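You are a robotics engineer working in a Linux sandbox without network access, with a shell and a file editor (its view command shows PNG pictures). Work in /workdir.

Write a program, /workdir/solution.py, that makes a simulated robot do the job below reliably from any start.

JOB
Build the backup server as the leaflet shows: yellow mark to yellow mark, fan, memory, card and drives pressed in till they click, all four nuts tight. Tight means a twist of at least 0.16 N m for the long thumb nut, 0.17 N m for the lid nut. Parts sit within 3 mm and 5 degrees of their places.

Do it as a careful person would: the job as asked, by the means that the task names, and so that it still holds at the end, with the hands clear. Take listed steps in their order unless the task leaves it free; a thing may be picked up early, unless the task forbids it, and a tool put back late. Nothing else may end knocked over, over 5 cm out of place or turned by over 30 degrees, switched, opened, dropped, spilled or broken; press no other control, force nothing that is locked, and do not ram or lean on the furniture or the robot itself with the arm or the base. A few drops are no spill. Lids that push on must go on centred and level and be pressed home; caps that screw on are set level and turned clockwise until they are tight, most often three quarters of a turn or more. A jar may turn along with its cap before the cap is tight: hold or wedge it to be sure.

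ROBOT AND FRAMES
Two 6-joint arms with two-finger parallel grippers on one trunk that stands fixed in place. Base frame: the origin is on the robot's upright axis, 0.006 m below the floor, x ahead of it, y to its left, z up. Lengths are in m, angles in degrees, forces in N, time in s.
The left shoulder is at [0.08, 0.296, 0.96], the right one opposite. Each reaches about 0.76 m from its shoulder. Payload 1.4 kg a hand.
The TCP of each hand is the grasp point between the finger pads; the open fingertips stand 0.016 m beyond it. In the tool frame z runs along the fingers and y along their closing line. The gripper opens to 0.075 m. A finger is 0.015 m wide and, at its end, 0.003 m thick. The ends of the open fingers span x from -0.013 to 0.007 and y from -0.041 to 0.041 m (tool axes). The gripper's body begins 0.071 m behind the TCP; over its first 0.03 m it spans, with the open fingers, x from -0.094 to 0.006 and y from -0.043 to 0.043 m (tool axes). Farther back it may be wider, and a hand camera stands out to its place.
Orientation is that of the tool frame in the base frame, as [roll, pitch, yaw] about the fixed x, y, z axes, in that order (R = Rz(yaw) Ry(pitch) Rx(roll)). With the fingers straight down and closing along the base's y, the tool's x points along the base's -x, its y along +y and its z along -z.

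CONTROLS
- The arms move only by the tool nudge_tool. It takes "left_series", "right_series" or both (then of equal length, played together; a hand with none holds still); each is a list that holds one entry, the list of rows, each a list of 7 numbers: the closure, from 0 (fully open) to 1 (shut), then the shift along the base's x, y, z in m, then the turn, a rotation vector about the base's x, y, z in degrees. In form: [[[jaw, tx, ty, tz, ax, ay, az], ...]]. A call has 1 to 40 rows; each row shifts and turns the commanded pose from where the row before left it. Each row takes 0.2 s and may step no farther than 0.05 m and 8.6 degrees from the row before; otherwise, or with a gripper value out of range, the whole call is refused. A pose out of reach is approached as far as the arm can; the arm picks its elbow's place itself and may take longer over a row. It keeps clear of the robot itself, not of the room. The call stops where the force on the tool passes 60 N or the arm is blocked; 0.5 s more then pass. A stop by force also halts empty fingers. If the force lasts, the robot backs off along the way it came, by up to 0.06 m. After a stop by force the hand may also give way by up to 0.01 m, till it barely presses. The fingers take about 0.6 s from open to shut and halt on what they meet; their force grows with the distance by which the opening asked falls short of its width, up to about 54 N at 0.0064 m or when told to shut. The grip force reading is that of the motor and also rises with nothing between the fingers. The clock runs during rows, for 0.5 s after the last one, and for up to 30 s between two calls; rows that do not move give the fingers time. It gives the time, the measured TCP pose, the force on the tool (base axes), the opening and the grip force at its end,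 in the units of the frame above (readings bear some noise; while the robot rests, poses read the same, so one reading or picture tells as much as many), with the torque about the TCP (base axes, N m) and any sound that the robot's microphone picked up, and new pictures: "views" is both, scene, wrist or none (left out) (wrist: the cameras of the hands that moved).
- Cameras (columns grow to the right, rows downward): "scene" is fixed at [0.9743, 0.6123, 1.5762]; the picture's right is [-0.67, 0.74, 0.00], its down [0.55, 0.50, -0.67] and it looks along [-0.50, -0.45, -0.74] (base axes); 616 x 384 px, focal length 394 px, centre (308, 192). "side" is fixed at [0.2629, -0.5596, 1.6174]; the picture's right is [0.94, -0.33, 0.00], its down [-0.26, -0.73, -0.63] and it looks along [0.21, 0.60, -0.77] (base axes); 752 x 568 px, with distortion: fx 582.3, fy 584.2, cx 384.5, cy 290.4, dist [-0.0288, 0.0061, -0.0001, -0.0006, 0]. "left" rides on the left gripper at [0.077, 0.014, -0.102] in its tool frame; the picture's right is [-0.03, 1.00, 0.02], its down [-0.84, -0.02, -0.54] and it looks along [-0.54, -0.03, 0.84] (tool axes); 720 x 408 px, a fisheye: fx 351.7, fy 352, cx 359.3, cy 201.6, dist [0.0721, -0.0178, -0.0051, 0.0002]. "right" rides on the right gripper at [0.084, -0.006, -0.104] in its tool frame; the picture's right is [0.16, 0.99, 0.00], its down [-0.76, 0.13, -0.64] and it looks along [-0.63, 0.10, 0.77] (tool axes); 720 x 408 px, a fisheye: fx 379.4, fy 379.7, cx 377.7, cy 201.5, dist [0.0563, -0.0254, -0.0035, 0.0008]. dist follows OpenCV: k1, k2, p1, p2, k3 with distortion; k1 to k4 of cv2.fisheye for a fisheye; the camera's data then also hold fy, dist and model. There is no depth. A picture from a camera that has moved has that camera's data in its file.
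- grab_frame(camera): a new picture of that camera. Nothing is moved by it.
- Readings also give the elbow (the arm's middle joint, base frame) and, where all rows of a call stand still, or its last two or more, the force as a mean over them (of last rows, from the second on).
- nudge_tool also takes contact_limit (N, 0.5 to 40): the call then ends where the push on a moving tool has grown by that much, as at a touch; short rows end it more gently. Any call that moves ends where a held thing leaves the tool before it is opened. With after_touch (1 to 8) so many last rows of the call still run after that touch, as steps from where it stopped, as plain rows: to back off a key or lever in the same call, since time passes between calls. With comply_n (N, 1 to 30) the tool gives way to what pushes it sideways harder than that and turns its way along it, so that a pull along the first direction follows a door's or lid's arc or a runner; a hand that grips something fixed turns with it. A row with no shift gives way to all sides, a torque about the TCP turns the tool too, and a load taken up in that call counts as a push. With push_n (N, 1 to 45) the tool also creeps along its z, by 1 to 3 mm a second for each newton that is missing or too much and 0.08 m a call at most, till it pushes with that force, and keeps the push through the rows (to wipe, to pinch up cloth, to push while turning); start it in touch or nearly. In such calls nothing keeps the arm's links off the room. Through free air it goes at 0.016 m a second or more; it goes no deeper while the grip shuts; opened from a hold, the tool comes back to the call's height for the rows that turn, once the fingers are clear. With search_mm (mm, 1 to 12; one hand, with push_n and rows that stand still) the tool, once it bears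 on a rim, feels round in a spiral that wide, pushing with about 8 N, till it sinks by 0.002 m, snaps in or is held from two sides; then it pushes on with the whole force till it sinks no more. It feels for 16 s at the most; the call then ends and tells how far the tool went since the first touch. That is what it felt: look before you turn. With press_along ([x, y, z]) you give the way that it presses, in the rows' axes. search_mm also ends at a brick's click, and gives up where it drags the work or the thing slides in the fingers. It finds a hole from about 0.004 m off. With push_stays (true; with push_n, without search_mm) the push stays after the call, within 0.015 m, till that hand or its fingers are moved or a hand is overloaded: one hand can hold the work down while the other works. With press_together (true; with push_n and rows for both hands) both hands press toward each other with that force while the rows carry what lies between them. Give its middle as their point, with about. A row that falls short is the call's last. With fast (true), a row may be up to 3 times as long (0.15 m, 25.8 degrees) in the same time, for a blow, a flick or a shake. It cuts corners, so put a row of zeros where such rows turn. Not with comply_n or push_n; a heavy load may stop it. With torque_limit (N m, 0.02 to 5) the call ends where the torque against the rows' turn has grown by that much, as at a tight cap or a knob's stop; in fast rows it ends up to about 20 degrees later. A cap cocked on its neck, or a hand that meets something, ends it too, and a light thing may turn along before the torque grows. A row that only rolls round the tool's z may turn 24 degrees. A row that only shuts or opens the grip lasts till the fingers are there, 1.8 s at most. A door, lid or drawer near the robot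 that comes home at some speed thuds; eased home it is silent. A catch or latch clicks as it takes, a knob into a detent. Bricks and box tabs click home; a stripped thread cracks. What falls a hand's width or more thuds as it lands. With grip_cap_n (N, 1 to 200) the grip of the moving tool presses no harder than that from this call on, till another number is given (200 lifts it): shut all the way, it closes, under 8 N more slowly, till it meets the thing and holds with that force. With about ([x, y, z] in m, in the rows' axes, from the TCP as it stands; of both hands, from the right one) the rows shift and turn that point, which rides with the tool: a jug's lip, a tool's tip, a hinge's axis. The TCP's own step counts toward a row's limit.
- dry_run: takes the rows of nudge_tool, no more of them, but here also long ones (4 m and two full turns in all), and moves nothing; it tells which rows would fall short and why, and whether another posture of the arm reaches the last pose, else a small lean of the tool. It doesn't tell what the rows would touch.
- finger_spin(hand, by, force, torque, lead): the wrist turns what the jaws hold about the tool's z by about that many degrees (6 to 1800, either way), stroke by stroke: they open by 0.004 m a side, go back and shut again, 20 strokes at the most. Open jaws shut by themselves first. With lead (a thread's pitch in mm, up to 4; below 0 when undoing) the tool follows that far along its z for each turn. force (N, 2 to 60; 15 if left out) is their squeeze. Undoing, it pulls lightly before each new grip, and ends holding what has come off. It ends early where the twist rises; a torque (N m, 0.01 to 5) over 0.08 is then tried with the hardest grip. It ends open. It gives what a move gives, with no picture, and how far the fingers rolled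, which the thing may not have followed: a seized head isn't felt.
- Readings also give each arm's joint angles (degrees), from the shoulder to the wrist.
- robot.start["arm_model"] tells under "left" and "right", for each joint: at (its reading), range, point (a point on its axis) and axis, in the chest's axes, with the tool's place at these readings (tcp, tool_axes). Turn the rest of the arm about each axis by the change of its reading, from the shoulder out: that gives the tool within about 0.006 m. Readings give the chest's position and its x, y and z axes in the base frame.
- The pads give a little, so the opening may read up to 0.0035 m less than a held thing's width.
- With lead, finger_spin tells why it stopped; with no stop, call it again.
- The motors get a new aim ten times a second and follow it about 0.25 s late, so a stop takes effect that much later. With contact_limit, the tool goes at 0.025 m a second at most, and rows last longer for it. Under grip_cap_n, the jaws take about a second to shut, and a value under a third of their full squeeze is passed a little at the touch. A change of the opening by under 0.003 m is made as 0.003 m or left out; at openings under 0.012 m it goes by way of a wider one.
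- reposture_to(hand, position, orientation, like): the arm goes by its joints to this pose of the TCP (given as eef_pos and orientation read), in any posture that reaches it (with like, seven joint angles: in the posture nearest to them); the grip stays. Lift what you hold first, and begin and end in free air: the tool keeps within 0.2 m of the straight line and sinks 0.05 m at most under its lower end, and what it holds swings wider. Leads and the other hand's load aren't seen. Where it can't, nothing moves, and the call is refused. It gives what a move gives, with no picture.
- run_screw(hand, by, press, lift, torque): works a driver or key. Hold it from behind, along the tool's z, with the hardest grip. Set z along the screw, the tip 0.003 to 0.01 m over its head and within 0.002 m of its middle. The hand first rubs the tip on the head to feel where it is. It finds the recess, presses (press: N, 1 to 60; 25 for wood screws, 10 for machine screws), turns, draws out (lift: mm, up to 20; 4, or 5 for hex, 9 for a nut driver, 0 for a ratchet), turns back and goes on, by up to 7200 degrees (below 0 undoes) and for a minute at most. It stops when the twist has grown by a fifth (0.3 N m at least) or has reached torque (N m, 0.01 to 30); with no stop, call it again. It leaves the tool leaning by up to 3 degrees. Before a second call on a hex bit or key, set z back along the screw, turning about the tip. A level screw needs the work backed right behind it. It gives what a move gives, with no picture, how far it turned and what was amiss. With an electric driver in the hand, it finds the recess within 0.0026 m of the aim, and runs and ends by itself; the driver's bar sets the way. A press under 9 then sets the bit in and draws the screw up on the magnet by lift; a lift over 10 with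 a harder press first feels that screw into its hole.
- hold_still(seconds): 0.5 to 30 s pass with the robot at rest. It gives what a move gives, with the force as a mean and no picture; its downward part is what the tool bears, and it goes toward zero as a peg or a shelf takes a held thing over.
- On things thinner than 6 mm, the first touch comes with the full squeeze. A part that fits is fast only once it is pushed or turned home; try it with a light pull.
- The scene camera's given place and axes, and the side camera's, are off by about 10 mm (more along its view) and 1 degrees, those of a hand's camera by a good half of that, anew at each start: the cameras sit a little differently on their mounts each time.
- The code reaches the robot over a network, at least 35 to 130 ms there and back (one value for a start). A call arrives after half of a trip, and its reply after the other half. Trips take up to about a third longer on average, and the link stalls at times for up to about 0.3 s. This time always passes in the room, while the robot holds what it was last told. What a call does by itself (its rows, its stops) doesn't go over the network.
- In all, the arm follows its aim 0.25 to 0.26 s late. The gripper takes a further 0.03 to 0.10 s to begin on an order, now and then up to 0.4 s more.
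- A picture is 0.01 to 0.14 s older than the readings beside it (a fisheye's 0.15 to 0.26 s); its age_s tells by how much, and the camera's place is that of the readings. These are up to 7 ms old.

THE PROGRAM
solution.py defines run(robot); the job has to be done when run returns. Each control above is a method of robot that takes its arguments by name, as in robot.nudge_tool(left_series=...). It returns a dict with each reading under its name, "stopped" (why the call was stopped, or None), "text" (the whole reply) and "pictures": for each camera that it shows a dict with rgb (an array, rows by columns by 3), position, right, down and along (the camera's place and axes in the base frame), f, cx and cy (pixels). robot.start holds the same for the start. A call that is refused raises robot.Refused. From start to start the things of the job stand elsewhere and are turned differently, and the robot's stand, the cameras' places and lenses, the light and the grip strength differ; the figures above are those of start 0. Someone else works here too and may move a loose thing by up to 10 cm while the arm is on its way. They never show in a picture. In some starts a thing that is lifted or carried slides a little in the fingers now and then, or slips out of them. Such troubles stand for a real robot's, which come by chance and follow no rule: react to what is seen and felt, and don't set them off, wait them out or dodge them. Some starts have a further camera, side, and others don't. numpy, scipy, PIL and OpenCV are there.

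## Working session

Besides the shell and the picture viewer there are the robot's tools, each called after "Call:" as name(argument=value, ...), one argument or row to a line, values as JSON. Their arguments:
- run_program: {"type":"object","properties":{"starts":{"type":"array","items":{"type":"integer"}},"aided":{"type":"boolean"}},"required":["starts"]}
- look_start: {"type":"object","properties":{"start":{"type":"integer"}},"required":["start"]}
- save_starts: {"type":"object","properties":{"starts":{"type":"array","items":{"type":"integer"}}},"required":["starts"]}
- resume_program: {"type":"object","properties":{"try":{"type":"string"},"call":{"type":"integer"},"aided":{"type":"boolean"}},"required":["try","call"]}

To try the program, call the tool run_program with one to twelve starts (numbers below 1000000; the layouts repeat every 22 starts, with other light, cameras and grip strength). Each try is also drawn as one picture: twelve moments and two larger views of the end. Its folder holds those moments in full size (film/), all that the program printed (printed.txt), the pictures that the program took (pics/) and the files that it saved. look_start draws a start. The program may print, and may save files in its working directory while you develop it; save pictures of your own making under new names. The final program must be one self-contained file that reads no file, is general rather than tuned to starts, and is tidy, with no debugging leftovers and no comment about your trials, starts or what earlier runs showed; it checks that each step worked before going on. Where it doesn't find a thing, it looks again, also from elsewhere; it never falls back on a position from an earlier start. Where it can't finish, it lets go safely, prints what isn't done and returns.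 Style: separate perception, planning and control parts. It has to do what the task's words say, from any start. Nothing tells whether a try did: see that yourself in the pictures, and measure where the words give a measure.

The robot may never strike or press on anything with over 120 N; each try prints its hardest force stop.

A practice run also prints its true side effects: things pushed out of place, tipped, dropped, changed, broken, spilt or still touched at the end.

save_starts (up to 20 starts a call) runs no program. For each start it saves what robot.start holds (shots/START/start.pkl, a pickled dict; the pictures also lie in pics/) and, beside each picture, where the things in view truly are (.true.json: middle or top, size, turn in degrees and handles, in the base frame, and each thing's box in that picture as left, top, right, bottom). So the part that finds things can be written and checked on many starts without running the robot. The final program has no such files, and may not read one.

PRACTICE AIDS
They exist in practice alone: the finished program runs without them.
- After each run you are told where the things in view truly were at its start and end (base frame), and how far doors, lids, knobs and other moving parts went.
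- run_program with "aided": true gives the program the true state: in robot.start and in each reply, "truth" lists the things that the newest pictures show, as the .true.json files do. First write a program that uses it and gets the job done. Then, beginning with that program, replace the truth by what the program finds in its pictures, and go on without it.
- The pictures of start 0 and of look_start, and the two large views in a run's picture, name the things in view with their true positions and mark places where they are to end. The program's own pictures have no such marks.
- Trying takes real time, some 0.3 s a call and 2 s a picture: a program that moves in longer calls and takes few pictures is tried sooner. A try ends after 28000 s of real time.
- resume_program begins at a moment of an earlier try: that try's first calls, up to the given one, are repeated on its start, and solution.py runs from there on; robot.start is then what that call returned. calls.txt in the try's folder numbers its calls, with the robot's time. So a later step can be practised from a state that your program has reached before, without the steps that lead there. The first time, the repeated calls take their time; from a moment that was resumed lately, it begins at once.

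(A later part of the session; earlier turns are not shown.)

```bash
cd /workdir; cat src/z_*.py src/k_*.py
```

```text
# =============================================================================
# The job
# =============================================================================

# Stations of the left and the right camera over the table: bearing, radius, height, tilt, lean and roll.
HALF_SWEEP = [((-5, 0.30, 0.94, -12, 0, 0), (42, 0.33, 0.94, -5, 0, -20)),
              ((0, 0.42, 0.95, 8, -15, 80), (30, 0.46, 0.95, 15, 10, -90)),
              ((0, 0.44, 0.95, 10, 10, -80), (20, 0.44, 0.95, 10, -10, 70))]
SWEEP = np.array([[(-22, 0.36, 0.94, 0, -10, 70)] * 2, *HALF_SWEEP, *(pair[::-1] for pair in HALF_SWEEP[::-1]),
                  [(-40, 0.26, 0.95, -12, 0, 0)] * 2])
TRIES = 7


class Job:
    """The leaflet's steps in their order, each checked before the next."""

    def __init__(self, robot):
        self.scene = Scene(robot.start)
        self.rig = Rig(robot, self.scene)
        self.hands = Hands(self.rig)
        self.sweeps = 0
        self.board_home = None
        self.placed, self.clicked, self.done = {}, set(), set()

    def look_round(self):
        """Surveys the table with the free hands, each time from other places."""
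        free = [arm for arm in self.scene.arms if not arm.load]
        for arm in self.scene.arms if self.scene.frame.found else []:
            self.hands.park(arm)
        for arm in free:
            self.rig.open(arm)
        change = np.sin(2.2 * self.sweeps) * np.array([(10, 0.02, 0, 8, 0, 25), (-10, 0.02, 0, 8, 0, -25)])
        self.sweeps += 1
        Survey(self.scene, self.rig.sweep(free, np.maximum(SWEEP + change, (-40, 0, 0, -90, -90, -180)))).find_all()

    def find(self, things, sweeps):
        for _ in range(sweeps):
            if not all(thing.found for thing in things):
                self.look_round()

    def bring_frame(self, stage):
        """Slides the frame to where the arms can do a stage, after putting aside what lies in its way."""
        scene, hands = self.scene, self.hands
        self.empty_hands()
        for _ in range(4):
            way = frame_way(scene, stage)
            if not way:
                return
            for part in in_the_way(scene, way):
                hold = way_aside(scene, part, way)[0]
                hands.pick(hold, part)
                hands.set_down(hold.arm, way_aside(scene, part, way, present_hold(hold.arm))[1])
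            hands.slide(scene.frame, first_leg(way))

    def bring_board(self, seats):
        """Slides the parts board for a while, if parts for these seats are too far off on it or shut in behind it."""
        board = self.scene.board
        way = board_way(self.scene, seats) if board.found else []
        if way:
            self.board_home = way[0] if self.board_home is None else self.board_home
            self.hands.slide(board, first_leg(way))

    def return_board(self):
        board = self.scene.board
        for _ in range(2):
            if self.board_home is not None and norm(step_between(board.pose, self.board_home) * (1, 1, 0, 0, 0, 0.1)) > 0.025:
                self.hands.slide(board, [board.pose, self.board_home])

    def fetch(self, seat):
        """Gets a part for the seat into a hand that can seat it, and gives their fitting."""
        scene, hands = self.scene, self.hands
        for _ in range(6):
            if not any(arm.load for arm in scene.arms):
                self.pick_for(seat)
            arm, = (arm for arm in scene.arms if arm.load)
            move = Itinerary(scene, arm.load, seat).from_hold(present_hold(arm))
            if move.action == SEAT:
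                return Fitting(hands, arm, arm.load, seat, move.target)
            if move.action is None:
                break
            (hands.hand_over if move.action == HAND_OVER else hands.set_down)(arm, move.target)
        raise Setback(f'the {seat.kind.name} does not come to lie right in a hand')

    def pick_for(self, seat):
        scene = self.scene
        self.find([part for part in scene.parts if part.kind is seat.kind], 1)
        moves = {part: Itinerary(scene, part, seat).from_rest() for part in scene.loose_parts() if part.kind is seat.kind}
        if not any(move.action for move in moves.values()):
            self.bring_board([seat])
            for part in moves:
                scene.lose(part)
            raise Setback(f'no {seat.kind.name} was within reach')
        part = min(moves, key=lambda part: moves[part].cost)
        self.hands.pick(moves[part].hold, part)

    def fit(self, fitting, *steps):
        """Takes a part through the steps of its fitting, and leaves it in its seat."""
        seat = fitting.seat
        self.rig.clicked = seat in self.clicked
        try:
            for step in steps:
                step()
        except Setback:
            if not fitting.is_fast:
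                raise
        self.placed[seat] = fitting.part
        self.hands.let_go(fitting.arm, self.scene.frame)
        if seat.kind in (PROCESSOR, SINK, LID):
            lying = stepped(fitting.twin, np.clip(fitting.offset(), -0.02, 0.02) * (1, 1, 0, 0, 0, 1))
            fitting.part.put(self.scene.frame, self.scene.seat_pose(seat) @ lying, doubt((1.5, 1.5, 0.7), (0.4, 0.4, 1.5)))
        self.inspect(seat, fitting.watchers)

    def place(self, seat):
        self.clicked.discard(seat)
        fitting = self.fetch(seat)
        fitting.come_over()
        steps = [fitting.lay] if seat.kind is PROCESSOR else [fitting.enter] + [fitting.press_in] * seat.clicks
        self.fit(fitting, *steps)

    def press_again(self, seat):
        """Takes a new hold on a thin part where it stands, to set it upright and press it in."""
        part = self.placed[seat]
        hold = Itinerary(self.scene, part, seat).best_hold()
        self.hands.take(hold, part)
        del self.placed[seat]
        fitting = Fitting(self.hands, hold.arm, part, seat, np.eye(4))
        self.fit(fitting, fitting.post_watcher, fitting.look, fitting.straighten, fitting.press, fitting.press_in)

    def errors(self, seat):
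        """How far the part in a seat is from home: sideways, upwards, and in degrees."""
        part, home = self.placed[seat], self.scene.seat_pose(seat)
        step = step_between(home, part.pose)
        return norm(step[:2]), step[2], part.kind.apart(home, part.pose)

    def inspect(self, seat, arms):
        """Looks at the part in a seat; one that has come out of it counts as loose again."""
        scene, part = self.scene, self.placed[seat]
        if self.rig.clicked and seat.clicks:
            self.clicked.add(seat)
            part.put(scene.frame, scene.seat_pose(seat), doubt((0.7, 0.7, 1.2), 0.8 + 4 * unit(np.array(seat.slot))))
        self.rig.clicked = False
        seen = self.hands.examine(arms, part)
        aside, height, angle = self.errors(seat)
        if aside > 4.5 * MM or height > (seat.entered + 2) * MM or angle > 20 or not (seen or seat in self.clicked):
            del self.placed[seat]
            part.ride_on(scene.table, doubt(2, 5))
            part.parent = part.parent if seen else None
            raise Setback(f'the {part.kind.name} has not stayed in its seat')

    def bed_in(self, seat):
        """Rubs the processor about under the fingertips, so that it drops off the rim of its socket."""
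        scene, part = self.scene, self.placed[seat]
        hold = touch_on(scene, part, seat)
        self.hands.touch(hold, part)
        part.ride_on(hold.arm.tool, doubt(0, 0))
        try:
            fitting = Fitting(self.hands, hold.arm, part, seat, np.eye(4))
            fitting.rub(star_strokes(6, 8, fitting.radius), -np.inf)
            self.rig.lead({hold.arm: [hold.arm.tool.pose]})
        finally:
            part.put(scene.frame, scene.seat_pose(seat), doubt(1.5, 2))
        self.hands.withdraw(hold.arm)
        self.rig.open(hold.arm)
        self.inspect(seat, [hold.arm])

    def press_home(self, seat):
        """Presses a part down with the fingertips, towards its higher end."""
        part = self.placed[seat]
        end = np.array(seat.slot) * MM
        hold = touch_on(self.scene, part, seat, end * np.clip(part.pose[2, :3] @ end / (3 * MM), -0.6, 0.6))
        self.hands.touch(hold, part)
        self.hands.press_on(hold.arm, carry(hold.arm.tool.pose, FINGERTIPS))
        self.hands.withdraw(hold.arm)
        part.loosen(doubt((0.5, 0.5, 3), 2))
        self.inspect(seat, [hold.arm])

    def screw_down(self, seat):
        spanner = Spanner(self.hands, self.placed[seat], seat)
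        tight = spanner.run_down()
        self.placed[seat].put(self.scene.frame, self.scene.seat_pose(seat), doubt((0.5, 0.5, 1.5 if tight else 5), 1))
        self.inspect(seat, [spanner.arm])
        if not tight:
            raise Setback(f'the {seat.kind.name} is not tight yet')

    def is_home(self, seat):
        aside, height, angle = self.errors(seat)
        return aside < 3 * MM and height < 2.8 * MM and (angle < 4 or seat.kind.round) and (seat in self.clicked) == seat.clicks

    def install(self, seat):
        if seat in self.done:
            self.done.remove(seat)
            self.inspect(seat, [])
        if seat not in self.placed:
            self.place(seat)
        if seat.kind is PROCESSOR:
            self.bed_in(seat)
        elif seat.kind.round:
            self.screw_down(seat)
        elif seat.clicks and not self.is_home(seat):
            (self.press_again if seat.kind in THIN else self.press_home)(seat)
        elif not self.is_home(seat):
            self.placed.pop(seat).ride_on(self.scene.table, doubt(1, 2))
        if seat not in self.placed or not self.is_home(seat):
            raise Setback(f'the {seat.kind.name} is not home yet')
        self.done.add(seat)

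    def recover(self):
        """Gets the hands into free air, and sees what they still hold."""
        for arm in self.scene.arms:
            with suppress(Setback):
                if not arm.load:
                    self.rig.open(arm, arm.opening + RELEASE_SPREAD)
                if arm.tool.pose[2, 3] < self.scene.table.pose[2, 3] + 0.16:
                    self.rig.lead({arm: [raised(arm, arm.tool.pose, 0.035, 0)]})
                if arm.load:
                    self.hands.check_load(arm)

    def empty_hands(self):
        """Sets down in the open what the hands hold."""
        for arm in self.scene.arms:
            if arm.load:
                self.hands.set_down(arm, way_aside(self.scene, arm.load, [self.scene.frame.pose] * 2, present_hold(arm))[1])

    def persist(self, step, *arguments, tries=TRIES):
        """Tries a step till it works, taking stock anew now and then, and tells whether it did."""
        for attempt in range(tries):
            self.scene.variety = min(attempt, 3)
            try:
                if attempt % 3 == 2 and any(arm.load and arm.load.kind in DETOURS[STAND] for arm in self.scene.arms):
                    self.empty_hands()
                if attempt and (attempt % 3 == 2 or step != self.install):
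                    self.look_round()
                step(*arguments)
                return True
            except (Setback, ValueError) as setback:
                print(f'Setback: {setback}.')
                self.recover()
        return False

    def build(self):
        """Goes through the stages. Before the lid goes on, the parts that can be knocked aslant are checked again."""
        self.find(self.scene.things, 2)
        self.find([self.scene.frame], 2)
        for stage in STAGES if self.scene.frame.found else []:
            self.persist(self.bring_frame, stage, tries=4)
            if stage in (SLOTS, BAYS):
                self.persist(self.bring_board, stage, tries=3)
            if not all(self.persist(self.install, seat) for seat in stage + SLOTS * (stage is BAYS)):
                return
            self.persist(self.return_board, tries=4)

    def finish(self):
        """Lets go, puts the board back, gets the hands clear, and tells what is left undone."""
        for step in self.empty_hands, self.return_board, *(partial(self.hands.park, arm) for arm in self.scene.arms):
            with suppress(Setback):
                step()
        undone = [seat.kind.name for seat in SEATS if seat not in self.done]
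        print(f'Not done: {", ".join(undone)}.' if undone else 'The server is built.')


def run(robot):
    job = Job(robot)
    try:
        job.build()
    finally:
        job.finish()


# =============================================================================
# Planning: where the frame and the parts board have to stand
# =============================================================================

FRAME_BLOCK = Model([box(130, 98, (0, 110), BLACK)], spacing=500)
HOPELESS = 45.0


def footprint_gaps(thing, poses, body):
    """How far, seen from above, an oblong thing at each of the poses stays from a body (below 0: overlap)."""
    half = thing.kind.model.corners.max(0) * thing.scale
    hull = ConvexHull(carry(body.pose, body.model.corners * body.scale)[:, :2])
    own = carry(poses, [half * (a, b, 0) for a, b in pairs(SIDES, SIDES)])[..., :2]
    theirs = carry(inverse(poses), np.pad(hull.points[hull.vertices], ((0, 0), (0, 1))))
    return np.maximum((own @ hull.equations[:, :2].T + hull.equations[:, 2]).min(-2).max(-1),
                      (np.maximum(theirs.min(-2), -theirs.max(-2)) - half)[..., :2].max(-1))


def least_costs(poses, choices):
    """For each pose of a thing the cost of the best choice: an arm, tool poses in the thing's axes, and their own costs."""
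    least = np.full(len(poses), HOPELESS)
    for arm, tools, costs in choices:
        for tool, cost in zip(tools[costs < HOPELESS], costs[costs < HOPELESS]):
            better = least > cost
            least[better] = np.minimum(least[better], cost + 1.6 * strain(arm, poses[better] @ tool))
    return least


def building_costs(scene, seat, poses):
    """How awkward a seat is to fill with the frame at each of these poses."""
    part, choices = scene.parts[SEATS.index(seat)], []
    server = [scene.frame, *scene.riders(scene.frame)]
    for arm in scene.arms:
        grasps, widths, costs = grasps_for(arm, part)
        fetching = DETOUR * (1 if part.kind in DETOURS[STAND] else 2)
        if part.found and len(part.kind.twins) == 1:
            fetching = np.minimum(pick_costs(scene, arm, part, server)[0], fetching)
        elif part.middle[1] * arm.side > 0:
            fetching = 0
        costs = costs + fetching + leverage_costs(seat, grasps) * (4 if part.kind.round else 1)
        tools = scene.seat_pose(seat) @ part.kind.twins[::3 if part.kind.round else 1, None] @ grasps
        costs = crowding_costs(arm, tools, costs, widths + RELEASE_SPREAD, [thing.body() for thing in server], 3 * MM)
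        choices.append((arm, inverse(scene.frame.pose) @ shift(z=0.01) @ tools, costs))
    return least_costs(poses, choices)


def fetching_costs(scene, part, poses):
    """How awkward a part is to take with the parts board at each of these poses, be it on the board or behind it."""
    if part.parent is scene.board:
        itineraries, choices = [Itinerary(scene, part, seat) for seat in SEATS if seat.kind is part.kind], []
        for arm in scene.arms:
            grasps = grasps_all_round(arm, part).poses
            onward = np.mean([np.minimum(way.direct[arm], 2 * DETOUR + min(way.least, 15)) for way in itineraries], 0)
            choices.append((arm, part.local @ grasps, onward + np.square(slant(part.pose @ grasps) / 25)))
        return least_costs(poses, choices)
    arm, riders = scene.arms[int(part.middle[1] < 0)], scene.riders(scene.board)
    costs, grasps = pick_costs(scene, arm, part, riders)
    tools = scene.board.pose @ inverse(poses) @ part.pose @ grasps[costs.argmin()]
    hindered = hand_gaps(arm, tools, FULL_OPENING, [rider.body() for rider in riders]) < 0.015
    return np.minimum(np.where(hindered, pick_costs(scene, arm, part)[0].min(), costs.min()), HOPELESS)


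def swept(way):
    """The poses all along a way over the table."""
    legs = [between(a, b, int(norm(step_between(a, b) * (1, 1, 0, 0, 0, 0.15)) / 0.012) + 1) for a, b in zip(way, way[1:])]
    return np.concatenate(legs)


def in_the_way(scene, way):
    """The loose parts that the frame would run into, or end up crowding."""
    def crowded(part):
        room = footprint_gaps(scene.frame, np.array([way[0], *swept(way)]), part.body())
        return room.min() < min(room[0] - 2 * MM, 0.018 if part.parent is scene.table else 0.003)

    return [part for part in scene.loose_parts() if part is not scene.lid and crowded(part)]


def sliding_ways(scene, thing, obstacles, overhang, costs_at):
    """Poses through which a thing can slide to where it costs less, the best first, with how the cost changes."""
    cells, start = np.moveaxis(np.mgrid[-24:11, -16:17, -18:19], 0, -1), (24, 16, 18)
    poses = turn(Z, 6 * cells[..., 2]) @ thing.pose
    poses[..., :3, 3] = thing.pose[:3, 3] + cells * (0.01, 0.01, 0)
    room = np.min([footprint_gaps(thing, poses, other.body()) for other in obstacles if other.found], 0, initial=NEAR)
    safety = np.minimum(overhang - scene.overhang(carry(poses, thing.kind.model.corners * thing.scale)).max(-1),
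                        footprint_gaps(thing, poses, scene.leaflet_body()) - 0.012)
    tolls = np.where(safety > min(safety[start] - MM, 0), 0.25 * np.exp(-room / (5 * MM)), np.inf)
    neighbours = np.moveaxis(np.mgrid[-1:2, -1:2, -1:2], 0, -1)
    strides, efforts = 0.12 * norm(neighbours * (1, 1, 3)), np.where(cells.any(-1), np.inf, 0)
    for _ in range(45):
        efforts = np.minimum(efforts, tolls + grey_erosion(efforts, structure=-strides, mode='nearest'))
    goals = np.argwhere((efforts < HOPELESS) & (room > 0.003) & (safety > 0) & (cells.sum(-1) % 2 == 1))
    staying, *costs = costs_at(np.array([thing.pose, *poses[tuple(goals.T)]]))
    changes = costs + efforts[tuple(goals.T)] - staying
    for index in np.argsort(changes):
        path = [goals[index]]
        while tuple(path[-1]) != start:
            options = np.clip(path[-1] + neighbours[strides > 0], 0, np.array(efforts.shape) - 1)
            path.append(options[(efforts[tuple(options.T)] + strides[strides > 0]).argmin()])
        yield changes[index], [thing.pose] + [poses[tuple(cell)] for cell in path[:-1:2][::-1]]


def first_leg(way):
    """As much of a way as the hands can do in one hold."""
    turns = np.abs([np.degrees(step_between(way[0], pose)[5]) for pose in way])
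    return way if turns.max() < 50 else way[:np.argmax(turns > turns.max() / 2 - 4) + 1]


def frame_way(scene, stage):
    """The frame's way to where the arms do this stage best, and the later ones well; none if it stands well enough."""
    def costs_at(poses):
        return sum((1 if seat in stage else 0.5) * building_costs(scene, seat, poses) for seat in SEATS[SEATS.index(stage[0]):])

    ways = itertools.islice(sliding_ways(scene, scene.frame, (scene.board, scene.lid_board, scene.lid), -0.012, costs_at), 40)
    return cheapest([(-4, []), *((cost + sum(2 if part.kind.round else 4 for part in in_the_way(scene, way)), way)
                                 for cost, way in ways)])[1]


def board_way(scene, seats):
    """The parts board's way to where the parts for these seats are within easy reach; none if they are."""
    board = scene.board
    parts = [part for part in scene.loose_parts() if any(part.kind is seat.kind for seat in seats)]
    obstacles = [thing for thing in scene.things if thing.parent is scene.table and thing is not board]
    handles = [(arm, *sliding_grasps(scene, arm, board)[::2]) for arm in scene.arms]

    def costs_at(poses):
        upheaval = 15 * norm((poses - board.pose)[:, :3, 3]) + 6 * norm((poses - board.pose)[:, :3, 0])
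        return upheaval + 0.5 * least_costs(poses, handles) + sum(fetching_costs(scene, part, poses) for part in parts)

    return cheapest([(-6, []), *itertools.islice(sliding_ways(scene, board, obstacles, 0.06, costs_at), 1)])[1]


def way_aside(scene, part, way, hold=None):
    """The hold (unless it is given) and the resting pose with which a part is best put out of the frame's way."""
    bodies = scene.bodies(without=[part]) + [Body(FRAME_BLOCK, pose, scene.scale) for pose in swept(way)[::-4]]
    options, takers = [(np.inf, None, None)], {arm: grasps_all_round(arm, part) for arm in scene.arms}
    takers = {arm: grasps._replace(costs=grasps.costs + slant(grasps.poses) / 15) for arm, grasps in takers.items()}
    for arm in [hold.arm] if hold else scene.arms:
        costs, poses = (np.zeros(1), hold.pose[None]) if hold else pick_costs(scene, arm, part)
        best = np.argsort(costs)[:20]
        widths = np.array([hold.width]) if hold else grasps_for(arm, part).widths[best]
        onward, rests = set_down_costs(scene, arm, part, poses[best], widths, takers, bodies)
        options += [(cost, Hold(arm, *grasp), rest) for cost, rest, *grasp in zip(costs[best] + onward, rests, poses[best], widths)]
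    cost, hold, rest = cheapest(options)
    if not np.isfinite(cost):
        raise Setback(f'the {part.kind.name} cannot be put out of the way')
    return hold, rest


def sliding_grasps(scene, arm, thing):
    """The grasps on the frame's posts or the parts board's block, as far as what rides on the thing leaves room."""
    poses, widths, _ = grasps_for(arm, thing)
    poses, riders = poses.copy(), [part.body() for part in scene.riders(thing)]
    poses[:, :2, 3] *= thing.scale / (round(thing.scale * 50) / 50)
    costs = crowding_costs(arm, thing.pose @ poses, np.square((slant(poses) - 15) / 35), widths + 2 * PICK_SPREAD, riders)
    return Grasps(poses, widths, costs)


def sliding_holds(scene, thing, way):
    """Holds by which a thing can be slid all along a way: the frame by two posts, the board by its block."""
    bodies, options = scene.bodies(without=[thing, *scene.riders(thing)]), []
    for arm in scene.arms:
        poses, widths, costs = sliding_grasps(scene, arm, thing)
        costs = scene.varied(costs + holding_costs(arm, np.array(way)[:, None] @ poses, widths + 2 * PICK_SPREAD, bodies, 0.03).max(0))
        options.append([(costs[k], Hold(arm, poses[k], widths[k])) for k in np.argsort(costs)[:40] if np.isfinite(costs[k])])
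    if thing is scene.board and any(options):
        return [cheapest(sum(options, []))[1]]

    def cost(choice):
        (left_cost, left), (right_cost, right) = choice
        return left_cost + right_cost + 10 * abs((way[0] @ (left.pose + right.pose))[1, 3] / 2 - way[0][1, 3])

    for (_, left), (_, right) in sorted(pairs(*options), key=cost):
        if norm(step_between(left.pose, right.pose)[:3]) > 0.1:
            spheres = (arm_spheres(arm, arm.linkage.angles_for(way @ pose), 0.04) for arm, pose, _ in (left, right))
            if min(sphere_gaps(a[None], b + (0, 0, 0, 0.01))[0] for a, b in zip(*spheres)) >= NEAR:
                return [left, right]
    raise Setback(f'no hand gets a hold on the {thing.kind.name}')
```

```bash
cd /workdir/dev; grep -E '^(\*|!!)' ../runs/018_start89/say.txt | cut -c1-200 | head -80; ls ../runs/018_start89 | head -30; cat logs.py | head -120
```

```text
* survey #16 scale 0.966
* pick #16 nut l(lean 0 off 0 wedge 0) slant 0
* set down #42 [0.44 0.24 0.75] off [ 3. -0. -0.] (2, 1, 0)
* slid #70 frame [  0.6   -0.01 -91.81] [  0.42  -0.04 -91.81] off [-1.  2.  1.]
* STEP 0 processor
* pick #70 proce r(lean 0 off 0 wedge 0) slant 1
* => proce est 0.3 -0.2 0.3 true [0.4 0.7 1.1 0.  0. ] click False
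* => proce est 0.4 -0.6 0.6 true [-0.6 -0.4  1.1  0.   0. ] click False
* STEP 1 heat sink
* pick #143 sink r(lean 0 off 0 wedge 0) slant 0
* => sink est 0.6 -0.1 0.1 true [   1.4   -0.3    0.8 -180.     0. ] click False
* STEP 2 long thumb nut
* pick #184 nut r(lean 0 off 0 wedge 0) slant 1
* => nut est 0.1 3.4 0.4 true [-0.3  0.4  5.4 87.   0. ] click False
!! #304 Setback: stopped in row 1 (right hand): the held thing left the tool.
!! #314 Setback: the fingers have missed the long thumb nut.
* survey #335 scale 0.967
!! #374 Setback: the long thumb nut has not stayed in its seat.
* pick #377 nut l(lean 10 off 1 wedge 0) slant 11
!! #398 Setback: the long thumb nut cannot be seen over its seat.
* set down #415 [0.45 0.31 0.75] off [  7. -10.  39.] (347, 9, 10)
* STEP 3 long thumb nut
* pick #415 nut l(lean 0 off 0 wedge 0) slant 9
!! #439 Setback: the long thumb nut cannot be seen over its seat.
!! #468 Setback: the long thumb nut cannot be seen over its seat.
* set down #485 [0.45 0.31 0.75] off [14. -3. 39.] (355, 4, 6)
* survey #503 scale 0.967 board:(491, 0, 0) board:(413, 0, 0) nut:(354, 5, 6) nut:(328, 88, 6) fan:(582, 2, 0) modul:(444, 6, 9) modul:(477, 8, 9) card:(494, 1, 1) drive:(503, 0, 0) drive:(535, 0, 0) 
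* pick #503 nut l(lean 0 off 0 wedge 0) slant 5
!! #519 Setback: the long thumb nut cannot be seen over its seat.
!! #527 Setback: the long thumb nut cannot be seen over its seat.
* set down #545 [0.53 0.34 0.75] off [20.  4. 39.] (415, 9, 9)
* STEP 4 processor fan
* pick #545 fan r(lean 10 off 0 wedge 0) slant 12
!! #546 Setback: the left arm is hindered by the robot itself.
* pick #548 fan r(lean 10 off 0 wedge 0) slant 12
!! #569 Setback: the processor fan cannot be seen over its seat.
* set down #587 [ 0.54 -0.38  0.75] off [-1. -0.  0.] (841, 1, 0)
* survey #605 scale 0.967 board:(739, 0, 0) board:(269, 0, 0) nut:(412, 9, 9) nut:(328, 89, 9) fan:(841, 1, 0) modul:(707, 5, 9) modul:(676, 9, 9) card:(665, 1, 1) drive:(657, 0, 0) drive:(635, 0, 0) 
* pick #605 fan r(lean 10 off 0 wedge 0) slant 10
!! #624 Setback: the processor fan cannot be seen over its seat.
!! #632 Setback: the processor fan cannot be seen over its seat.
* set down #649 [ 0.54 -0.38  0.75] off [-0.  2.  1.] (838, 0, 0)
!! #652 Setback: the server frame is no longer where it was.
* survey #674 scale 0.966 board:(739, 0, 0) board:(269, 0, 0) nut:(412, 10, 9) nut:(328, 89, 9) fan:(839, 1, 0) modul:(706, 6, 9) modul:(676, 10, 9) card:(665, 1, 1) drive:(656, 0, 0) drive:(634, 0, 0
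!! #678 Setback: the server frame is no longer where it was.
* survey #700 scale 0.966 board:(739, 0, 0) board:(269, 0, 0) nut:(413, 9, 9) nut:(329, 88, 9) fan:(839, 1, 0) modul:(706, 7, 9) modul:(676, 10, 9) card:(665, 1, 1) drive:(656, 0, 0) drive:(634, 0, 0)
!! #704 Setback: the server frame is no longer where it was.
* STEP 5 memory module
* pick #707 modul r(lean 10 off 2 wedge 0) slant 12
!! #727 Setback: the memory module cannot be seen over its seat.
!! #736 Setback: the memory module cannot be seen over its seat.
* survey #759 scale 0.966 board:(739, 0, 0) board:(269, 0, 0) nut:(413, 9, 9) nut:(329, 88, 9) fan:(838, 1, 0) modul:(961, 10, 9) modul:(683, 10, 9) card:(665, 1, 0) drive:(656, 0, 0) drive:(634, 0, 0
!! #763 Setback: the memory module cannot be seen over its seat.
!! #772 Setback: the memory module cannot be seen over its seat.
* set down #789 [ 0.38 -0.35  0.75] off [-0.  0.  2.] (820, 0, 9)
* STEP 6 memory module
* pick #789 modul r(lean 10 off 2 wedge 0) slant 14
!! #809 Setback: the memory module cannot be seen over its seat.
!! #817 Setback: the memory module cannot be seen over its seat.
* survey #839 scale 0.966 board:(739, 0, 0) board:(269, 0, 0) nut:(413, 9, 9) nut:(329, 88, 9) fan:(838, 1, 0) modul:(870, 0, 90) modul:(1010, 11, 90) card:(665, 1, 0) drive:(656, 0, 0) drive:(634, 0,
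!! #843 Setback: the memory module cannot be seen over its seat.
!! #851 Setback: the memory module cannot be seen over its seat.
* set down #868 [ 0.4  -0.4   0.75] off [-2. -0.  2.] (657, 1, 90)
* STEP 7 network card
* pick #868 card r(lean 30 off 7 wedge 0) slant 30
* hand over #884 l(lean 140 off 28 wedge 0)
* hand over #902 r(lean 30 off 7 wedge 0)
!! #926 Setback: the network card cannot be seen over its seat.
!! #934 Setback: the network card cannot be seen over its seat.
* survey #956 scale 0.967 board:(30, 0, 0) nut:(109, 9, 1) modul:(17, 0, 90) modul:(16, 1, 83) lid:None nut:(1, 3, 85)
* hand over #956 l(lean 130 off 36 wedge 0)
!! #977 Setback: the network card does not come to lie right in a hand.
!! #980 Setback: the network card does not come to lie right in a hand.
* slid #1001 board [  0.49  -0.31 -87.88] [  0.44  -0.26 -57.88] off [-2.  5. -2.]
* STEP 8 backup drive
* pick #1001 drive l(lean 40 off 27 wedge 0) slant 40
* => drive est 0.3 1.2 0.3 true [-0.  -0.4  0.5  0.   1. ] click False
* => drive est 0.2 0.8 0.3 true [-0.  -0.4 -0.5  0.   1. ] click True
* STEP 9 backup drive
* pick #1110 drive l(lean 50 off 9 wedge 0) slant 50
calls.txt
ck_ov0_87.pkl
ck_ov10_1279.pkl
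ck_ov10_1333.pkl
ck_ov10_1339.pkl
ck_ov1_160.pkl
ck_ov2_199.pkl
ck_ov2_396.pkl
ck_ov3_431.pkl
ck_ov3_445.pkl
ck_ov3_517.pkl
ck_ov3_525.pkl
ck_ov4_567.pkl
ck_ov4_622.pkl
ck_ov4_630.pkl
ck_ov5_725.pkl
ck_ov5_734.pkl
ck_ov5_761.pkl
ck_ov5_770.pkl
ck_ov6_807.pkl
ck_ov6_815.pkl
ck_ov6_841.pkl
ck_ov6_849.pkl
ck_ov7_924.pkl
ck_ov7_932.pkl
ck_ov8_1018.pkl
ck_ov9_1128.pkl
ck_p0_143.pkl
ck_p10_1343.pkl
ck_p1_184.pkl
# dev logging by wrapping
def wrap(cls,name):
    def deco(f):
        old=getattr(cls,name); setattr(cls,name,lambda s,*a,**k:f(s,lambda:old(s,*a,**k),*a,**k))
    return deco
D.o=[]; D.bear=[]; D.pics=True
def short(th): return th.kind.name.split()[-1][:5]
@wrap(Sight,'believe')
def _(s,go,node,f,*a,**k):
    if isinstance(node,Thing): D.o.append('%s:%s %.2f/%d d%.1f'%(s.arm.name[0],short(node),f.score,f.count,norm(sb(s.relative(node,1)[0],f.pose)[:3])))
    return go()
@wrap(Rig,'sights')
def _(s,go,arms):
    D.sights=go(); pickle.dump(s.scene,open('sc_%d.pkl'%D.n,'wb')); return D.sights
@wrap(Rig,'look')
def _(s,go,arms,things):
    D.o=[]; r=go(); say('  #%d look'%D.n,*D.o,*['MISS '+short(t) for t in things if t not in r])
    for si in D.sights: cv2.imwrite('o_%d%s.jpg'%(D.n,si.arm.name[0]),overlay(si,[t for t in things if t.found],k=2)[...,::-1])
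    return r
def mmdeg(o): return np.r_[o[:3]*1e3,np.degrees(o[3:])].round(1)
def true_off(sc,part,seat):
    try: return (true_rel(sc,part)-np.r_[seat.place,0,0]).round(1)
    except Exception: return None
def flush():
    if D.bear:
        with open('rub.txt','a') as f: print('#%d'%D.n,'\n',np.array2string(np.array(D.bear).round(1).T,max_line_width=400),file=f)
        say('     strokes',len(D.bear),'z',' '.join('%.1f'%b[2] for b in D.bear)); D.bear=[]
@wrap(Fitting,'look')
def _(s,go):
    flush(); b=mmdeg(s.offset()); r=go(); say('     was',b[:3],'est',mmdeg(s.offset()),'true',true_off(s.scene,s.part,s.seat)); return r
@wrap(Fitting,'bear')
def _(s,go,aim,force):
    go(); D.bear.append(np.r_[mmdeg(s.offset()),aim[:2]*1e3,force[:2],s.arm.force[2]])
@wrap(Hands,'watch')
def _(s,go,arm,points):
    t=time.process_time(); r=go(); e=arm.camera.pose[:3,3]-points.mean(0); o=s.scene.other(arm).camera.pose[:3,3]-points.mean(0)
    say('  vantage',r,'el %.0f d %.2f apart %.0f cpu %.1f'%(90-angle_between(e,Z),norm(e),angle_between(e,o),time.process_time()-t)); return r
@wrap(Hands,'grip')
def _(s,go,hold,part):
    say('  miss',sb(part.pose@hold.pose,hold.arm.tool.pose).round(1)); go(); say('  width %.1f/%.1f'%(hold.arm.opening*1e3,hold.width*1e3),D.last[hold.arm.name+'_gripper_force'])
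@wrap(Rig,'lead')
def _(s,go,paths,stride=0,force=np.zeros(3),*a,**k):
    r=go()
    if norm(force)>8:
        for arm,p in paths.items(): say('     press',force[2],sb(p[-1],arm.tool.pose).round(1),arm.force)
    return r
@wrap(Spanner,'twist')
def _(s,go,angles,**k):
    T0=s.arm.torque[2]; r=go(); say('     twist %.0f'%np.ptp(angles),'T %.2f>%.2f'%(T0,r),'lag',sb(s.tool_at(angles[-1]),s.arm.tool.pose).round(1),'h %.1f'%(s.height*1e3),'grip',D.last[s.arm.name+'_gripper_force'],'t',D.t); return r
_print=print
def print(*a,**k):
    if k: return _print(*a,**k)
    flush(); say('!! #%d'%D.n,*a)
    if isinstance(sys.exc_info()[1],ValueError): say('!! TRACE',traceback.format_exc())
    if not a[0].startswith('Setback'): _print(*a)
def gs(h): return '%s(lean %.0f off %.0f wedge %.0f)'%(h.arm.name[0],slant(h.pose),1e3*norm(carry(h.pose,FINGERTIPS)[:2]),90-angle_between(h.pose[:3,1],Z))
def true_err(sc,th):
    try:
        f=[t for t in D.truth if t['name']=='server frame'][0]; G=true_poses(f,FRAME,f['size'][0]/.26)[0]@inverse(sc.frame.pose); m=carry(G,th.middle)
        t=min((t for t in D.truth if t['name'].endswith(th.kind.name)),key=lambda t:norm(m-t['centre'])); return round(1e3*norm((m-t['centre'])[:2])),round(angle_between(th.pose[:3,2],Z)),t['tilt']
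    except Exception: return 999,0,0
@wrap(Job,'look_round')
def _(s,go):
    go(); E={t:true_err(s.scene,t) if t.found else None for t in s.scene.things}; say('* survey #%d scale %.3f'%(D.n,s.scene.scale),*['%s:%s'%(short(t),e) for t,e in E.items() if not e or e[0]>12 or abs(e[1]-e[2])>9]); checkpoint(s,'survey')
@wrap(Job,'persist')
def _(s,go,step,*a,**k):
    i=step==s.install; n=SEATS.index(a[0]) if i else step.__name__; say('* STEP' if i else '  step',n,a[0].kind.name if i else ''); r=go(); checkpoint(s,'p%s'%n); return r
@wrap(Job,'inspect')
def _(s,go,seat,arms):
    p=s.placed[seat]
    try: go()
    finally:
        if seat in s.placed: say('* => %s est %.1f %.1f %.1f'%(short(p),*np.array(s.errors(seat))*(1e3,1e3,1)),'true',true_off(s.scene,p,seat),'click',seat in s.clicked)
@wrap(Hands,'pick')
def _(s,go,hold,part): say('* pick #%d'%D.n,short(part),gs(hold),'slant %.0f'%slant(part.pose@hold.pose)); go(); say('  in hand',sb(inverse(hold.pose),part.local).round(1))
@wrap(Hands,'hand_over')
def _(s,go,arm,t): say('* hand over #%d'%D.n,gs(t)); go(); say('  in hand',sb(inverse(t.pose),t.arm.load.local).round(1))
@wrap(Hands,'set_down')
def _(s,go,arm,rest): p=arm.load; go(); say('* set down #%d'%D.n,rest[:3,3],'off',sb(rest,p.pose)[:3].round(),true_err(s.scene,p))
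@wrap(Hands,'slide')
def _(s,go,th,way): go(); say('* slid #%d'%D.n,short(th),*[np.r_[p[:2,3],heading(p[:,0])] for p in(way[0],way[-1])],'off',sb(way[-1],th.pose).round()[[0,1,5]])
@wrap(Hands,'press_on')
def _(s,go,*a): r=go(); say('  pressed #%d'%D.n,s.rig.clicked,'hindered'*r); return r
@wrap(Fitting,'come_over')
def _(s,go): go(); checkpoint((D.job,s),'ov%d'%SEATS.index(s.seat))
@wrap(Job,'build')
def _(s,go): D.job=s; go()
FAST=eval(open('/workdir/dev/fast.txt').read())
@wrap(Job,'screw_down')
def _(s,go,seat):
    if SEATS.index(seat) not in FAST: go()
@wrap(Job,'is_home')
def _(s,go,seat): return go() or SEATS.index(seat) in FAST
```

```bash
cd /workdir; cat src/l_*.py src/m_*.py
```

```text
# =============================================================================
# Control: moving the arms and the fingers
# =============================================================================

MOST_ROWS = 40
JOINT_STIFFNESS = np.array([1.4, 1.3, 1.5, 0.19, 0.19, 0.19])  # N m for a degree
MOST_SAG = np.array([1.3, 1.8, 2.8, 1.8, 1.5, 1.5])
TO_ROW = np.repeat([1, 180 / np.pi], 3)
FULL_GRIP = 200


class Rig:
    """The robot's controls. Poses given to it are true ones; it allows for sag and for the readings' errors."""

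    def __init__(self, robot, scene):
        self.robot, self.scene = robot, scene
        self.closure = {arm: 0.0 for arm in scene.arms}
        self.command = {arm: arm.reading for arm in scene.arms}
        self.sag = {arm: np.zeros(6) for arm in scene.arms}
        self.clicked = self.fell_short = False

    def nudge(self, steps, **options):
        """One call with each arm's steps. The robot leaves out what follows a row that it cannot finish."""
        series = {arm.name + '_series': [np.insert(own * TO_ROW, 0, self.closure[arm], axis=1).tolist()]
                  for arm, own in steps.items()}
        try:
            reply = self.robot.nudge_tool(**series, **options)
        except self.robot.Refused as refusal:
            raise Setback(f'the robot refuses a move ({refusal})') from refusal
        self.scene.read(reply)
        self.clicked |= bool(re.search('heard.*(snap|click)', reply['text']))
        shortfall = re.search(r'(\w+) hand out of reach.*?row (\d+).*?short by ([\d.]+) m', reply['text'])
        self.fell_short = bool(shortfall)
        for arm, own in steps.items():
            if shortfall:
                own = own[:int(shortfall[2])].copy()
                own[-1] *= 1 - (shortfall[1] == arm.name) * min(1, float(shortfall[3]) / (norm(own[-1, :3]) + 1e-6))
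            self.command[arm] = reduce(stepped, own, self.command[arm])
            if reply['stopped']:
                self.command[arm], self.sag[arm] = arm.reading, np.zeros(6)
        if reply['stopped']:
            raise Setback(reply['stopped'].split(';')[0])
        return reply

    def play(self, commands, stride=0.04, **options):
        """Takes the commands of one arm or both through poses, in rows no longer than the stride."""
        steps = np.zeros((len(commands), max(len(poses) for poses in commands.values()), 6))
        for own, (arm, poses) in zip(steps, commands.items()):
            own[:len(poses)] = steps_through([self.command[arm], *poses])
        widest = np.radians(16 if options.get('fast') else min(8.2, 1000 * stride))
        shares = np.maximum(norm(steps[..., :3]) / stride, norm(steps[..., 3:]) / widest).max(0).astype(int) + 1
        steps = np.repeat(steps / shares[:, None], shares, axis=1)
        for batch in np.array_split(steps, 1 + (shares.sum() - 1) // MOST_ROWS, axis=1):
            reply = self.nudge(dict(zip(commands, batch)), **options)
            if self.fell_short:
                break
        return reply

    def wait(self, arms, rows=1, **options):
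        return self.play({arm: [self.command[arm]] * rows for arm in arms}, **options)

    def sweep(self, arms, stations):
        """Takes cameras through stations high over the table, and gives the replies with their pictures."""
        replies = []
        for pair in stations:
            goals = {arm: polar_pose(arm, *station) for arm, station in zip(self.scene.arms, pair) if arm in arms}
            self.swing({arm: [arm.linkage.angles, arm.linkage.backward(goal)] for arm, goal in goals.items()})
            replies.append(self.wait(arms, views='wrist'))
        return replies

    def sights(self, arms):
        pictures = self.wait(arms, views='wrist')['pictures']
        return [Sight(self.scene, arm, pictures[arm.name]) for arm in arms]

    def look(self, arms, things):
        """Brings things up to date from new pictures, and gives those that were seen."""
        sights = self.sights(arms)
        return [thing for thing in things if track(sights, thing)]

    def open(self, arm, width=FULL_OPENING):
        self.closure[arm] = max(0.0, 1 - width / FULL_OPENING)
        if abs(arm.opening - width) > MM:
            self.wait([arm], 2)

    def shut(self, arm, force):
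        self.closure[arm] = 1.0
        self.wait([arm], 3, grip_cap_n=force)

    def learn_sag(self, arm):
        """Takes the gap between command and reading, if sag can explain it, as the one at which the tool presses on nothing."""
        gap = arm.linkage.backward(self.command[arm]) - arm.linkage.angles
        self.sag[arm] = gap / max(1, *abs(gap) / MOST_SAG)

    def commands_for(self, arm, angles):
        """The commands for these angles. An elbow that would be too straight is bent so that the hand stays on its line."""
        angles = angles + self.sag[arm]
        angles = angles + np.maximum(JOINT_LOW[2] - angles[..., 2:3], 0) * (0, -0.49, 1, -0.51, 0, 0)
        return arm.linkage.forward(np.clip(angles, JOINT_LOW, JOINT_HIGH))[0]

    def swing(self, ways):
        """Takes one arm or both through joint angles in free air, gently at both ends."""
        commands = {}
        for arm, stops in ways.items():
            angles = np.vstack([stops[0]] + [joint_line(arm, a, b, 0.028) for a, b in zip(stops, stops[1:])])
            eased = [angles[:2].mean(0), *angles[1:-1], angles[-2:].mean(0), angles[-1]]
            commands[arm] = self.commands_for(arm, np.array(eased))
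        self.play(commands)
        for arm in ways:
            self.learn_sag(arm)
            self.command[arm] = arm.linkage.forward(arm.linkage.angles + self.sag[arm])[0]

    def travel(self, arm, goal, opening=None):
        """Goes to a pose by a free way; an empty hand can take a new opening as it goes."""
        stops = route(self.scene, arm, goal, opening or 0.0)
        if opening is not None:
            self.closure[arm] = max(0.0, 1 - opening / FULL_OPENING)
        self.swing({arm: stops})
        if self.fell_short and norm(step_between(arm.tool.pose, goal)[:3]) > 0.02:
            raise Setback(f'the {arm.name} arm is hindered by the robot itself')

    def lead(self, paths, stride=0.01, force=np.zeros(3), at=np.zeros(3), **options):
        """Takes one tool or both straight through poses. Held up there, a tool would exert the force at that point."""
        commands = {}
        for arm, poses in paths.items():
            angles = arm.linkage.angles_for(np.array([arm.tool.pose, *poses]) @ inverse(arm.tool.local))
            wound = force @ np.degrees(arm.linkage.twists(at)[:3]) / JOINT_STIFFNESS
            turns = angles[1:] - angles[0]
            idle = (arm.linkage.slack + np.sign(turns) * BACKLASH) * np.minimum(abs(turns) / BACKLASH, 1)
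            commands[arm] = self.commands_for(arm, arm.linkage.angles + turns + idle + wound)
        return self.play(commands, stride, **options)

    def haul(self, paths):
        """Leads tools that drag something over the table, and then makes up for how far they trail."""
        self.lead(paths, 0.006)
        aims = {arm: poses[-1] for arm, poses in paths.items()}
        for _ in range(2):
            aims = {arm: stepped(aims[arm], step_between(arm.tool.pose, poses[-1]) * (0.7, 0.7, 0, 0, 0, 0.7))
                    for arm, poses in paths.items()}
            self.lead({arm: [aim] for arm, aim in aims.items()}, 0.006)

    def settle(self, arm, goal, tolerance=0.5 * MM, tries=6):
        """Goes straight to a pose in free air, and makes up for sag and friction till the readings agree."""
        for _ in range(tries):
            if norm(step_between(arm.tool.pose, goal) * (1, 1, 0.5, 0.06, 0.06, 0.06)) > tolerance:
                self.lead({arm: [goal]})
                self.learn_sag(arm)


# =============================================================================
# Control: taking things and letting them go
# =============================================================================

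GRIP_FORCES = {PROCESSOR: 12}
PRESSES = 12, 22, 32, 42, 50


class Hands:
    """What the hands can do with the things of the job."""

    def __init__(self, rig):
        self.rig, self.scene = rig, rig.scene

    def park(self, arm):
        pose = polar_pose(arm, -35, 0.25, 0.99)
        if norm(step_between(arm.tool.pose, pose)[:3]) > 0.03:
            self.rig.travel(arm, pose)

    def watch(self, arm, points):
        """Brings a free hand's camera to where it sees the points, and tells whether there was such a place."""
        for pose in itertools.islice(vantages(self.scene, arm, points), 6):
            with suppress(Setback):
                self.rig.travel(arm, pose, FULL_OPENING)
                return True
        return False

    def examine(self, arms, part):
        """Looks at a part in the server from where these hands are, or else from better places; tells whether it was seen."""
        things = dict.fromkeys(self.scene.landmarks() + [part])
        return bool(arms) and part in self.rig.look(arms, things) or any(
            self.watch(arm, outposts(part)) and part in self.rig.look([arm], things) for arm in self.scene.arms)

    def reach_for(self, hold, part):
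        """Puts the open fingers round a part, looking on the way."""
        rig, scene, arm, planned = self.rig, self.scene, hold.arm, part.pose @ hold.pose
        rig.travel(arm, planned @ shift(z=-APPROACH), opening_for(hold.width))
        part.loosen(0.05 * AT_REST)
        if part not in rig.look([arm], scene.landmarks_near(part.middle) + [part]) and part in scene.loose_parts():
            scene.lose(part)
            raise Setback(f'the {part.kind.name} is no longer where it was')
        if norm(step_between(planned, part.pose @ hold.pose)[:3]) > 0.018:
            raise Setback(f'the {part.kind.name} has been moved')
        rig.settle(arm, part.pose @ hold.pose @ shift(z=-0.8 * APPROACH), 1.5 * MM, 3)
        rig.settle(arm, part.pose @ hold.pose @ shift(z=-6 * MM), 1.5 * MM, 2)
        rig.look([arm], [part])
        rig.settle(arm, part.pose @ hold.pose, 0.6 * MM, 5)
        if norm(step_between(arm.tool.pose, part.pose @ hold.pose)[:3] * (1, 1, 0.6)) > 5 * MM:
            self.withdraw(arm)
            raise Setback(f'the fingers do not get round the {part.kind.name}')

    def grip(self, hold, part):
        """Shuts the fingers on a part, and opens them again unless they find it as wide as it should be."""
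        arm = hold.arm
        self.rig.shut(arm, GRIP_FORCES.get(part.kind, FULL_GRIP))
        if not max(hold.width - 5 * MM, 1.5 * MM) < arm.opening < hold.width + 2.5 * MM:
            self.rig.open(arm, hold.width + PICK_SPREAD)
            self.withdraw(arm)
            part.loosen(doubt(4, 8))
            raise Setback(f'the fingers have missed the {part.kind.name}')

    def adopt(self, arm, part):
        """Takes it that the part rides in the hand from now on, squared up by the pads."""
        local = squared(part.kind, inverse(arm.tool.pose) @ part.pose)
        part.put(arm.tool, arm.tool.pose @ local, doubt((2.5, 1, 3.5), (1.5, 3, 1)))
        arm.load = part

    def take(self, hold, part):
        self.park(self.scene.other(hold.arm))
        self.reach_for(hold, part)
        self.grip(hold, part)
        self.adopt(hold.arm, part)

    def pick(self, hold, part):
        """Takes a part and lifts it, straight up as far as the arm can."""
        arm = hold.arm
        self.take(hold, part)
        self.rig.lead({arm: [raised(arm, arm.tool.pose, height, 0) for height in (0.012, 0.024, 0.036)]}, 0.007)
        self.check_load(arm)

    def check_load(self, arm):
        """Sees how the part sits in the fingers, if it still does."""
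        part = arm.load
        part.loosen(arm.slip(0.5))
        if not self.rig.look([arm], [part]):
            part.loosen(arm.slip(3))
            self.rig.look([arm], [part])
        if arm.opening < 1.2 * MM:
            arm.load = part.parent = None
            raise Setback(f'the {part.kind.name} has slipped out of the fingers')

    def hand_over(self, arm, taking):
        """Passes the part to the other hand in the air."""
        part, giving = arm.load, present_hold(arm)
        self.park(taking.arm)
        meeting = meeting_pose(self.scene, giving, taking)
        if meeting is None:
            raise Setback('the hands have no room to meet')
        self.rig.travel(arm, meeting @ giving.pose)
        with suppress(Setback):
            self.rig.travel(taking.arm, part.pose @ taking.pose @ shift(z=-2 * APPROACH), taking.width + 2 * PICK_SPREAD)
            self.rig.look(self.scene.arms, [part])
        self.reach_for(taking, part)
        self.grip(taking, part)
        self.let_go(arm, taking.arm.tool, PICK_SPREAD)
        self.adopt(taking.arm, part)
        self.park(arm)
        self.check_load(taking.arm)

    def set_down(self, arm, rest):
        """Leaves the part in a pose in the open."""
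        rig, scene, part = self.rig, self.scene, arm.load
        self.park(scene.other(arm))
        rig.travel(arm, shift(z=0.025) @ rest @ inverse(part.local))
        rig.look([arm], dict.fromkeys(scene.landmarks_near(rest[:3, 3]) + scene.landmarks()))
        self.check_load(arm)
        rig.settle(arm, shift(z=6 * MM) @ rest @ inverse(part.local), MM, 3)
        rig.lead({arm: [shift(z=-3 * MM) @ rest @ inverse(part.local)]}, 0.003)
        rig.lead({arm: [rest @ inverse(part.local)]}, 0.003, -2.5 * Z, part.middle)
        self.let_go(arm, scene.bearer(part.middle), PICK_SPREAD)
        rig.look([arm], [part])

    def let_go(self, arm, support, spread=RELEASE_SPREAD):
        """Leaves the part to what now bears it."""
        part = arm.load
        self.rig.lead({arm: [arm.tool.pose]})
        part.ride_on(support, doubt(1, 1.5))
        arm.load = None
        self.rig.open(arm, arm.opening + spread + 2 * MM)
        self.withdraw(arm)

    def slide(self, thing, way):
        """Takes hold of the frame or the parts board, and slides it over the table."""
        rig, holds = self.rig, sliding_holds(self.scene, thing, way)
        arms = [hold.arm for hold in holds]
        for arm in self.scene.arms:
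            self.park(arm)
        for arm, grasp, width in holds:
            rig.travel(arm, raised(arm, thing.pose @ grasp @ shift(z=-APPROACH), 0.02), width + 2 * PICK_SPREAD)
            if not rig.look([arm], [thing]) or norm(step_between(way[0], thing.pose)[:3]) > 0.025:
                raise Setback(f'the {thing.kind.name} is no longer where it was')
        for (arm, grasp, _), back in pairs(holds, (0.8 * APPROACH, 0)):
            rig.settle(arm, thing.pose @ grasp @ shift(z=-back), MM, 3)
        try:
            for arm, _, width in holds:
                rig.shut(arm, 25 if len(holds) > 1 else 45)
                if abs(arm.opening - width) > 6 * MM:
                    raise Setback(f'the fingers have missed the {thing.kind.name}')
            moves = swept([thing.pose, *way[1:]]) @ inverse(thing.pose)
            rig.haul({arm: moves @ arm.tool.pose for arm in arms})
            thing.local = inverse(thing.base) @ moves[-1] @ thing.pose
        finally:
            thing.loosen(ON_TABLE)
            rig.lead({arm: [arm.tool.pose] for arm in arms})
            for arm, _, width in holds:
                rig.open(arm, width + 2 * PICK_SPREAD)
                self.withdraw(arm)
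        rig.look(arms, [thing])
        for arm in arms:
            self.park(arm)

    def withdraw(self, arm):
        """Draws the fingers back along their length, as far as the arm can."""
        poses = arm.tool.pose @ np.array([shift(z=-share * APPROACH) for share in (0.4, 0.8, 1.1)])
        self.rig.lead({arm: poses[:max(1, np.isfinite(strain(arm, poses, 0)).sum())]})

    def press_on(self, arm, point):
        """Presses down at a point that the hand or its load touches, harder and harder till something clicks.

        Tells whether the robot itself was in the way of that."""
        rig, pose = self.rig, arm.tool.pose
        with suppress(Setback):
            for force in PRESSES:
                rig.lead({arm: [pose]}, 0.008, -force * Z, point)
                if rig.clicked or rig.fell_short or pose[2, 3] - arm.tool.pose[2, 3] > (10 + 0.2 * force) * MM:
                    break
        hindered = rig.fell_short and not rig.clicked
        rig.lead({arm: [shift(z=min(arm.tool.pose[2, 3] + 4 * MM - pose[2, 3], 0)) @ pose]}, 0.03)
        return hindered

    def touch(self, hold, part):
        """Stands the shut fingertips on a part."""
        rig, arm = self.rig, hold.arm
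        self.park(self.scene.other(arm))
        rig.travel(arm, part.pose @ hold.pose @ shift(z=-0.02), 0.04)
        rig.look([arm], self.scene.landmarks() + [part])
        rig.shut(arm, FULL_GRIP)
        rig.settle(arm, shift(z=4 * MM) @ part.pose @ hold.pose, MM, 4)
        rig.lead({arm: [shift(z=-3 * MM) @ part.pose @ hold.pose]}, 0.003)
```

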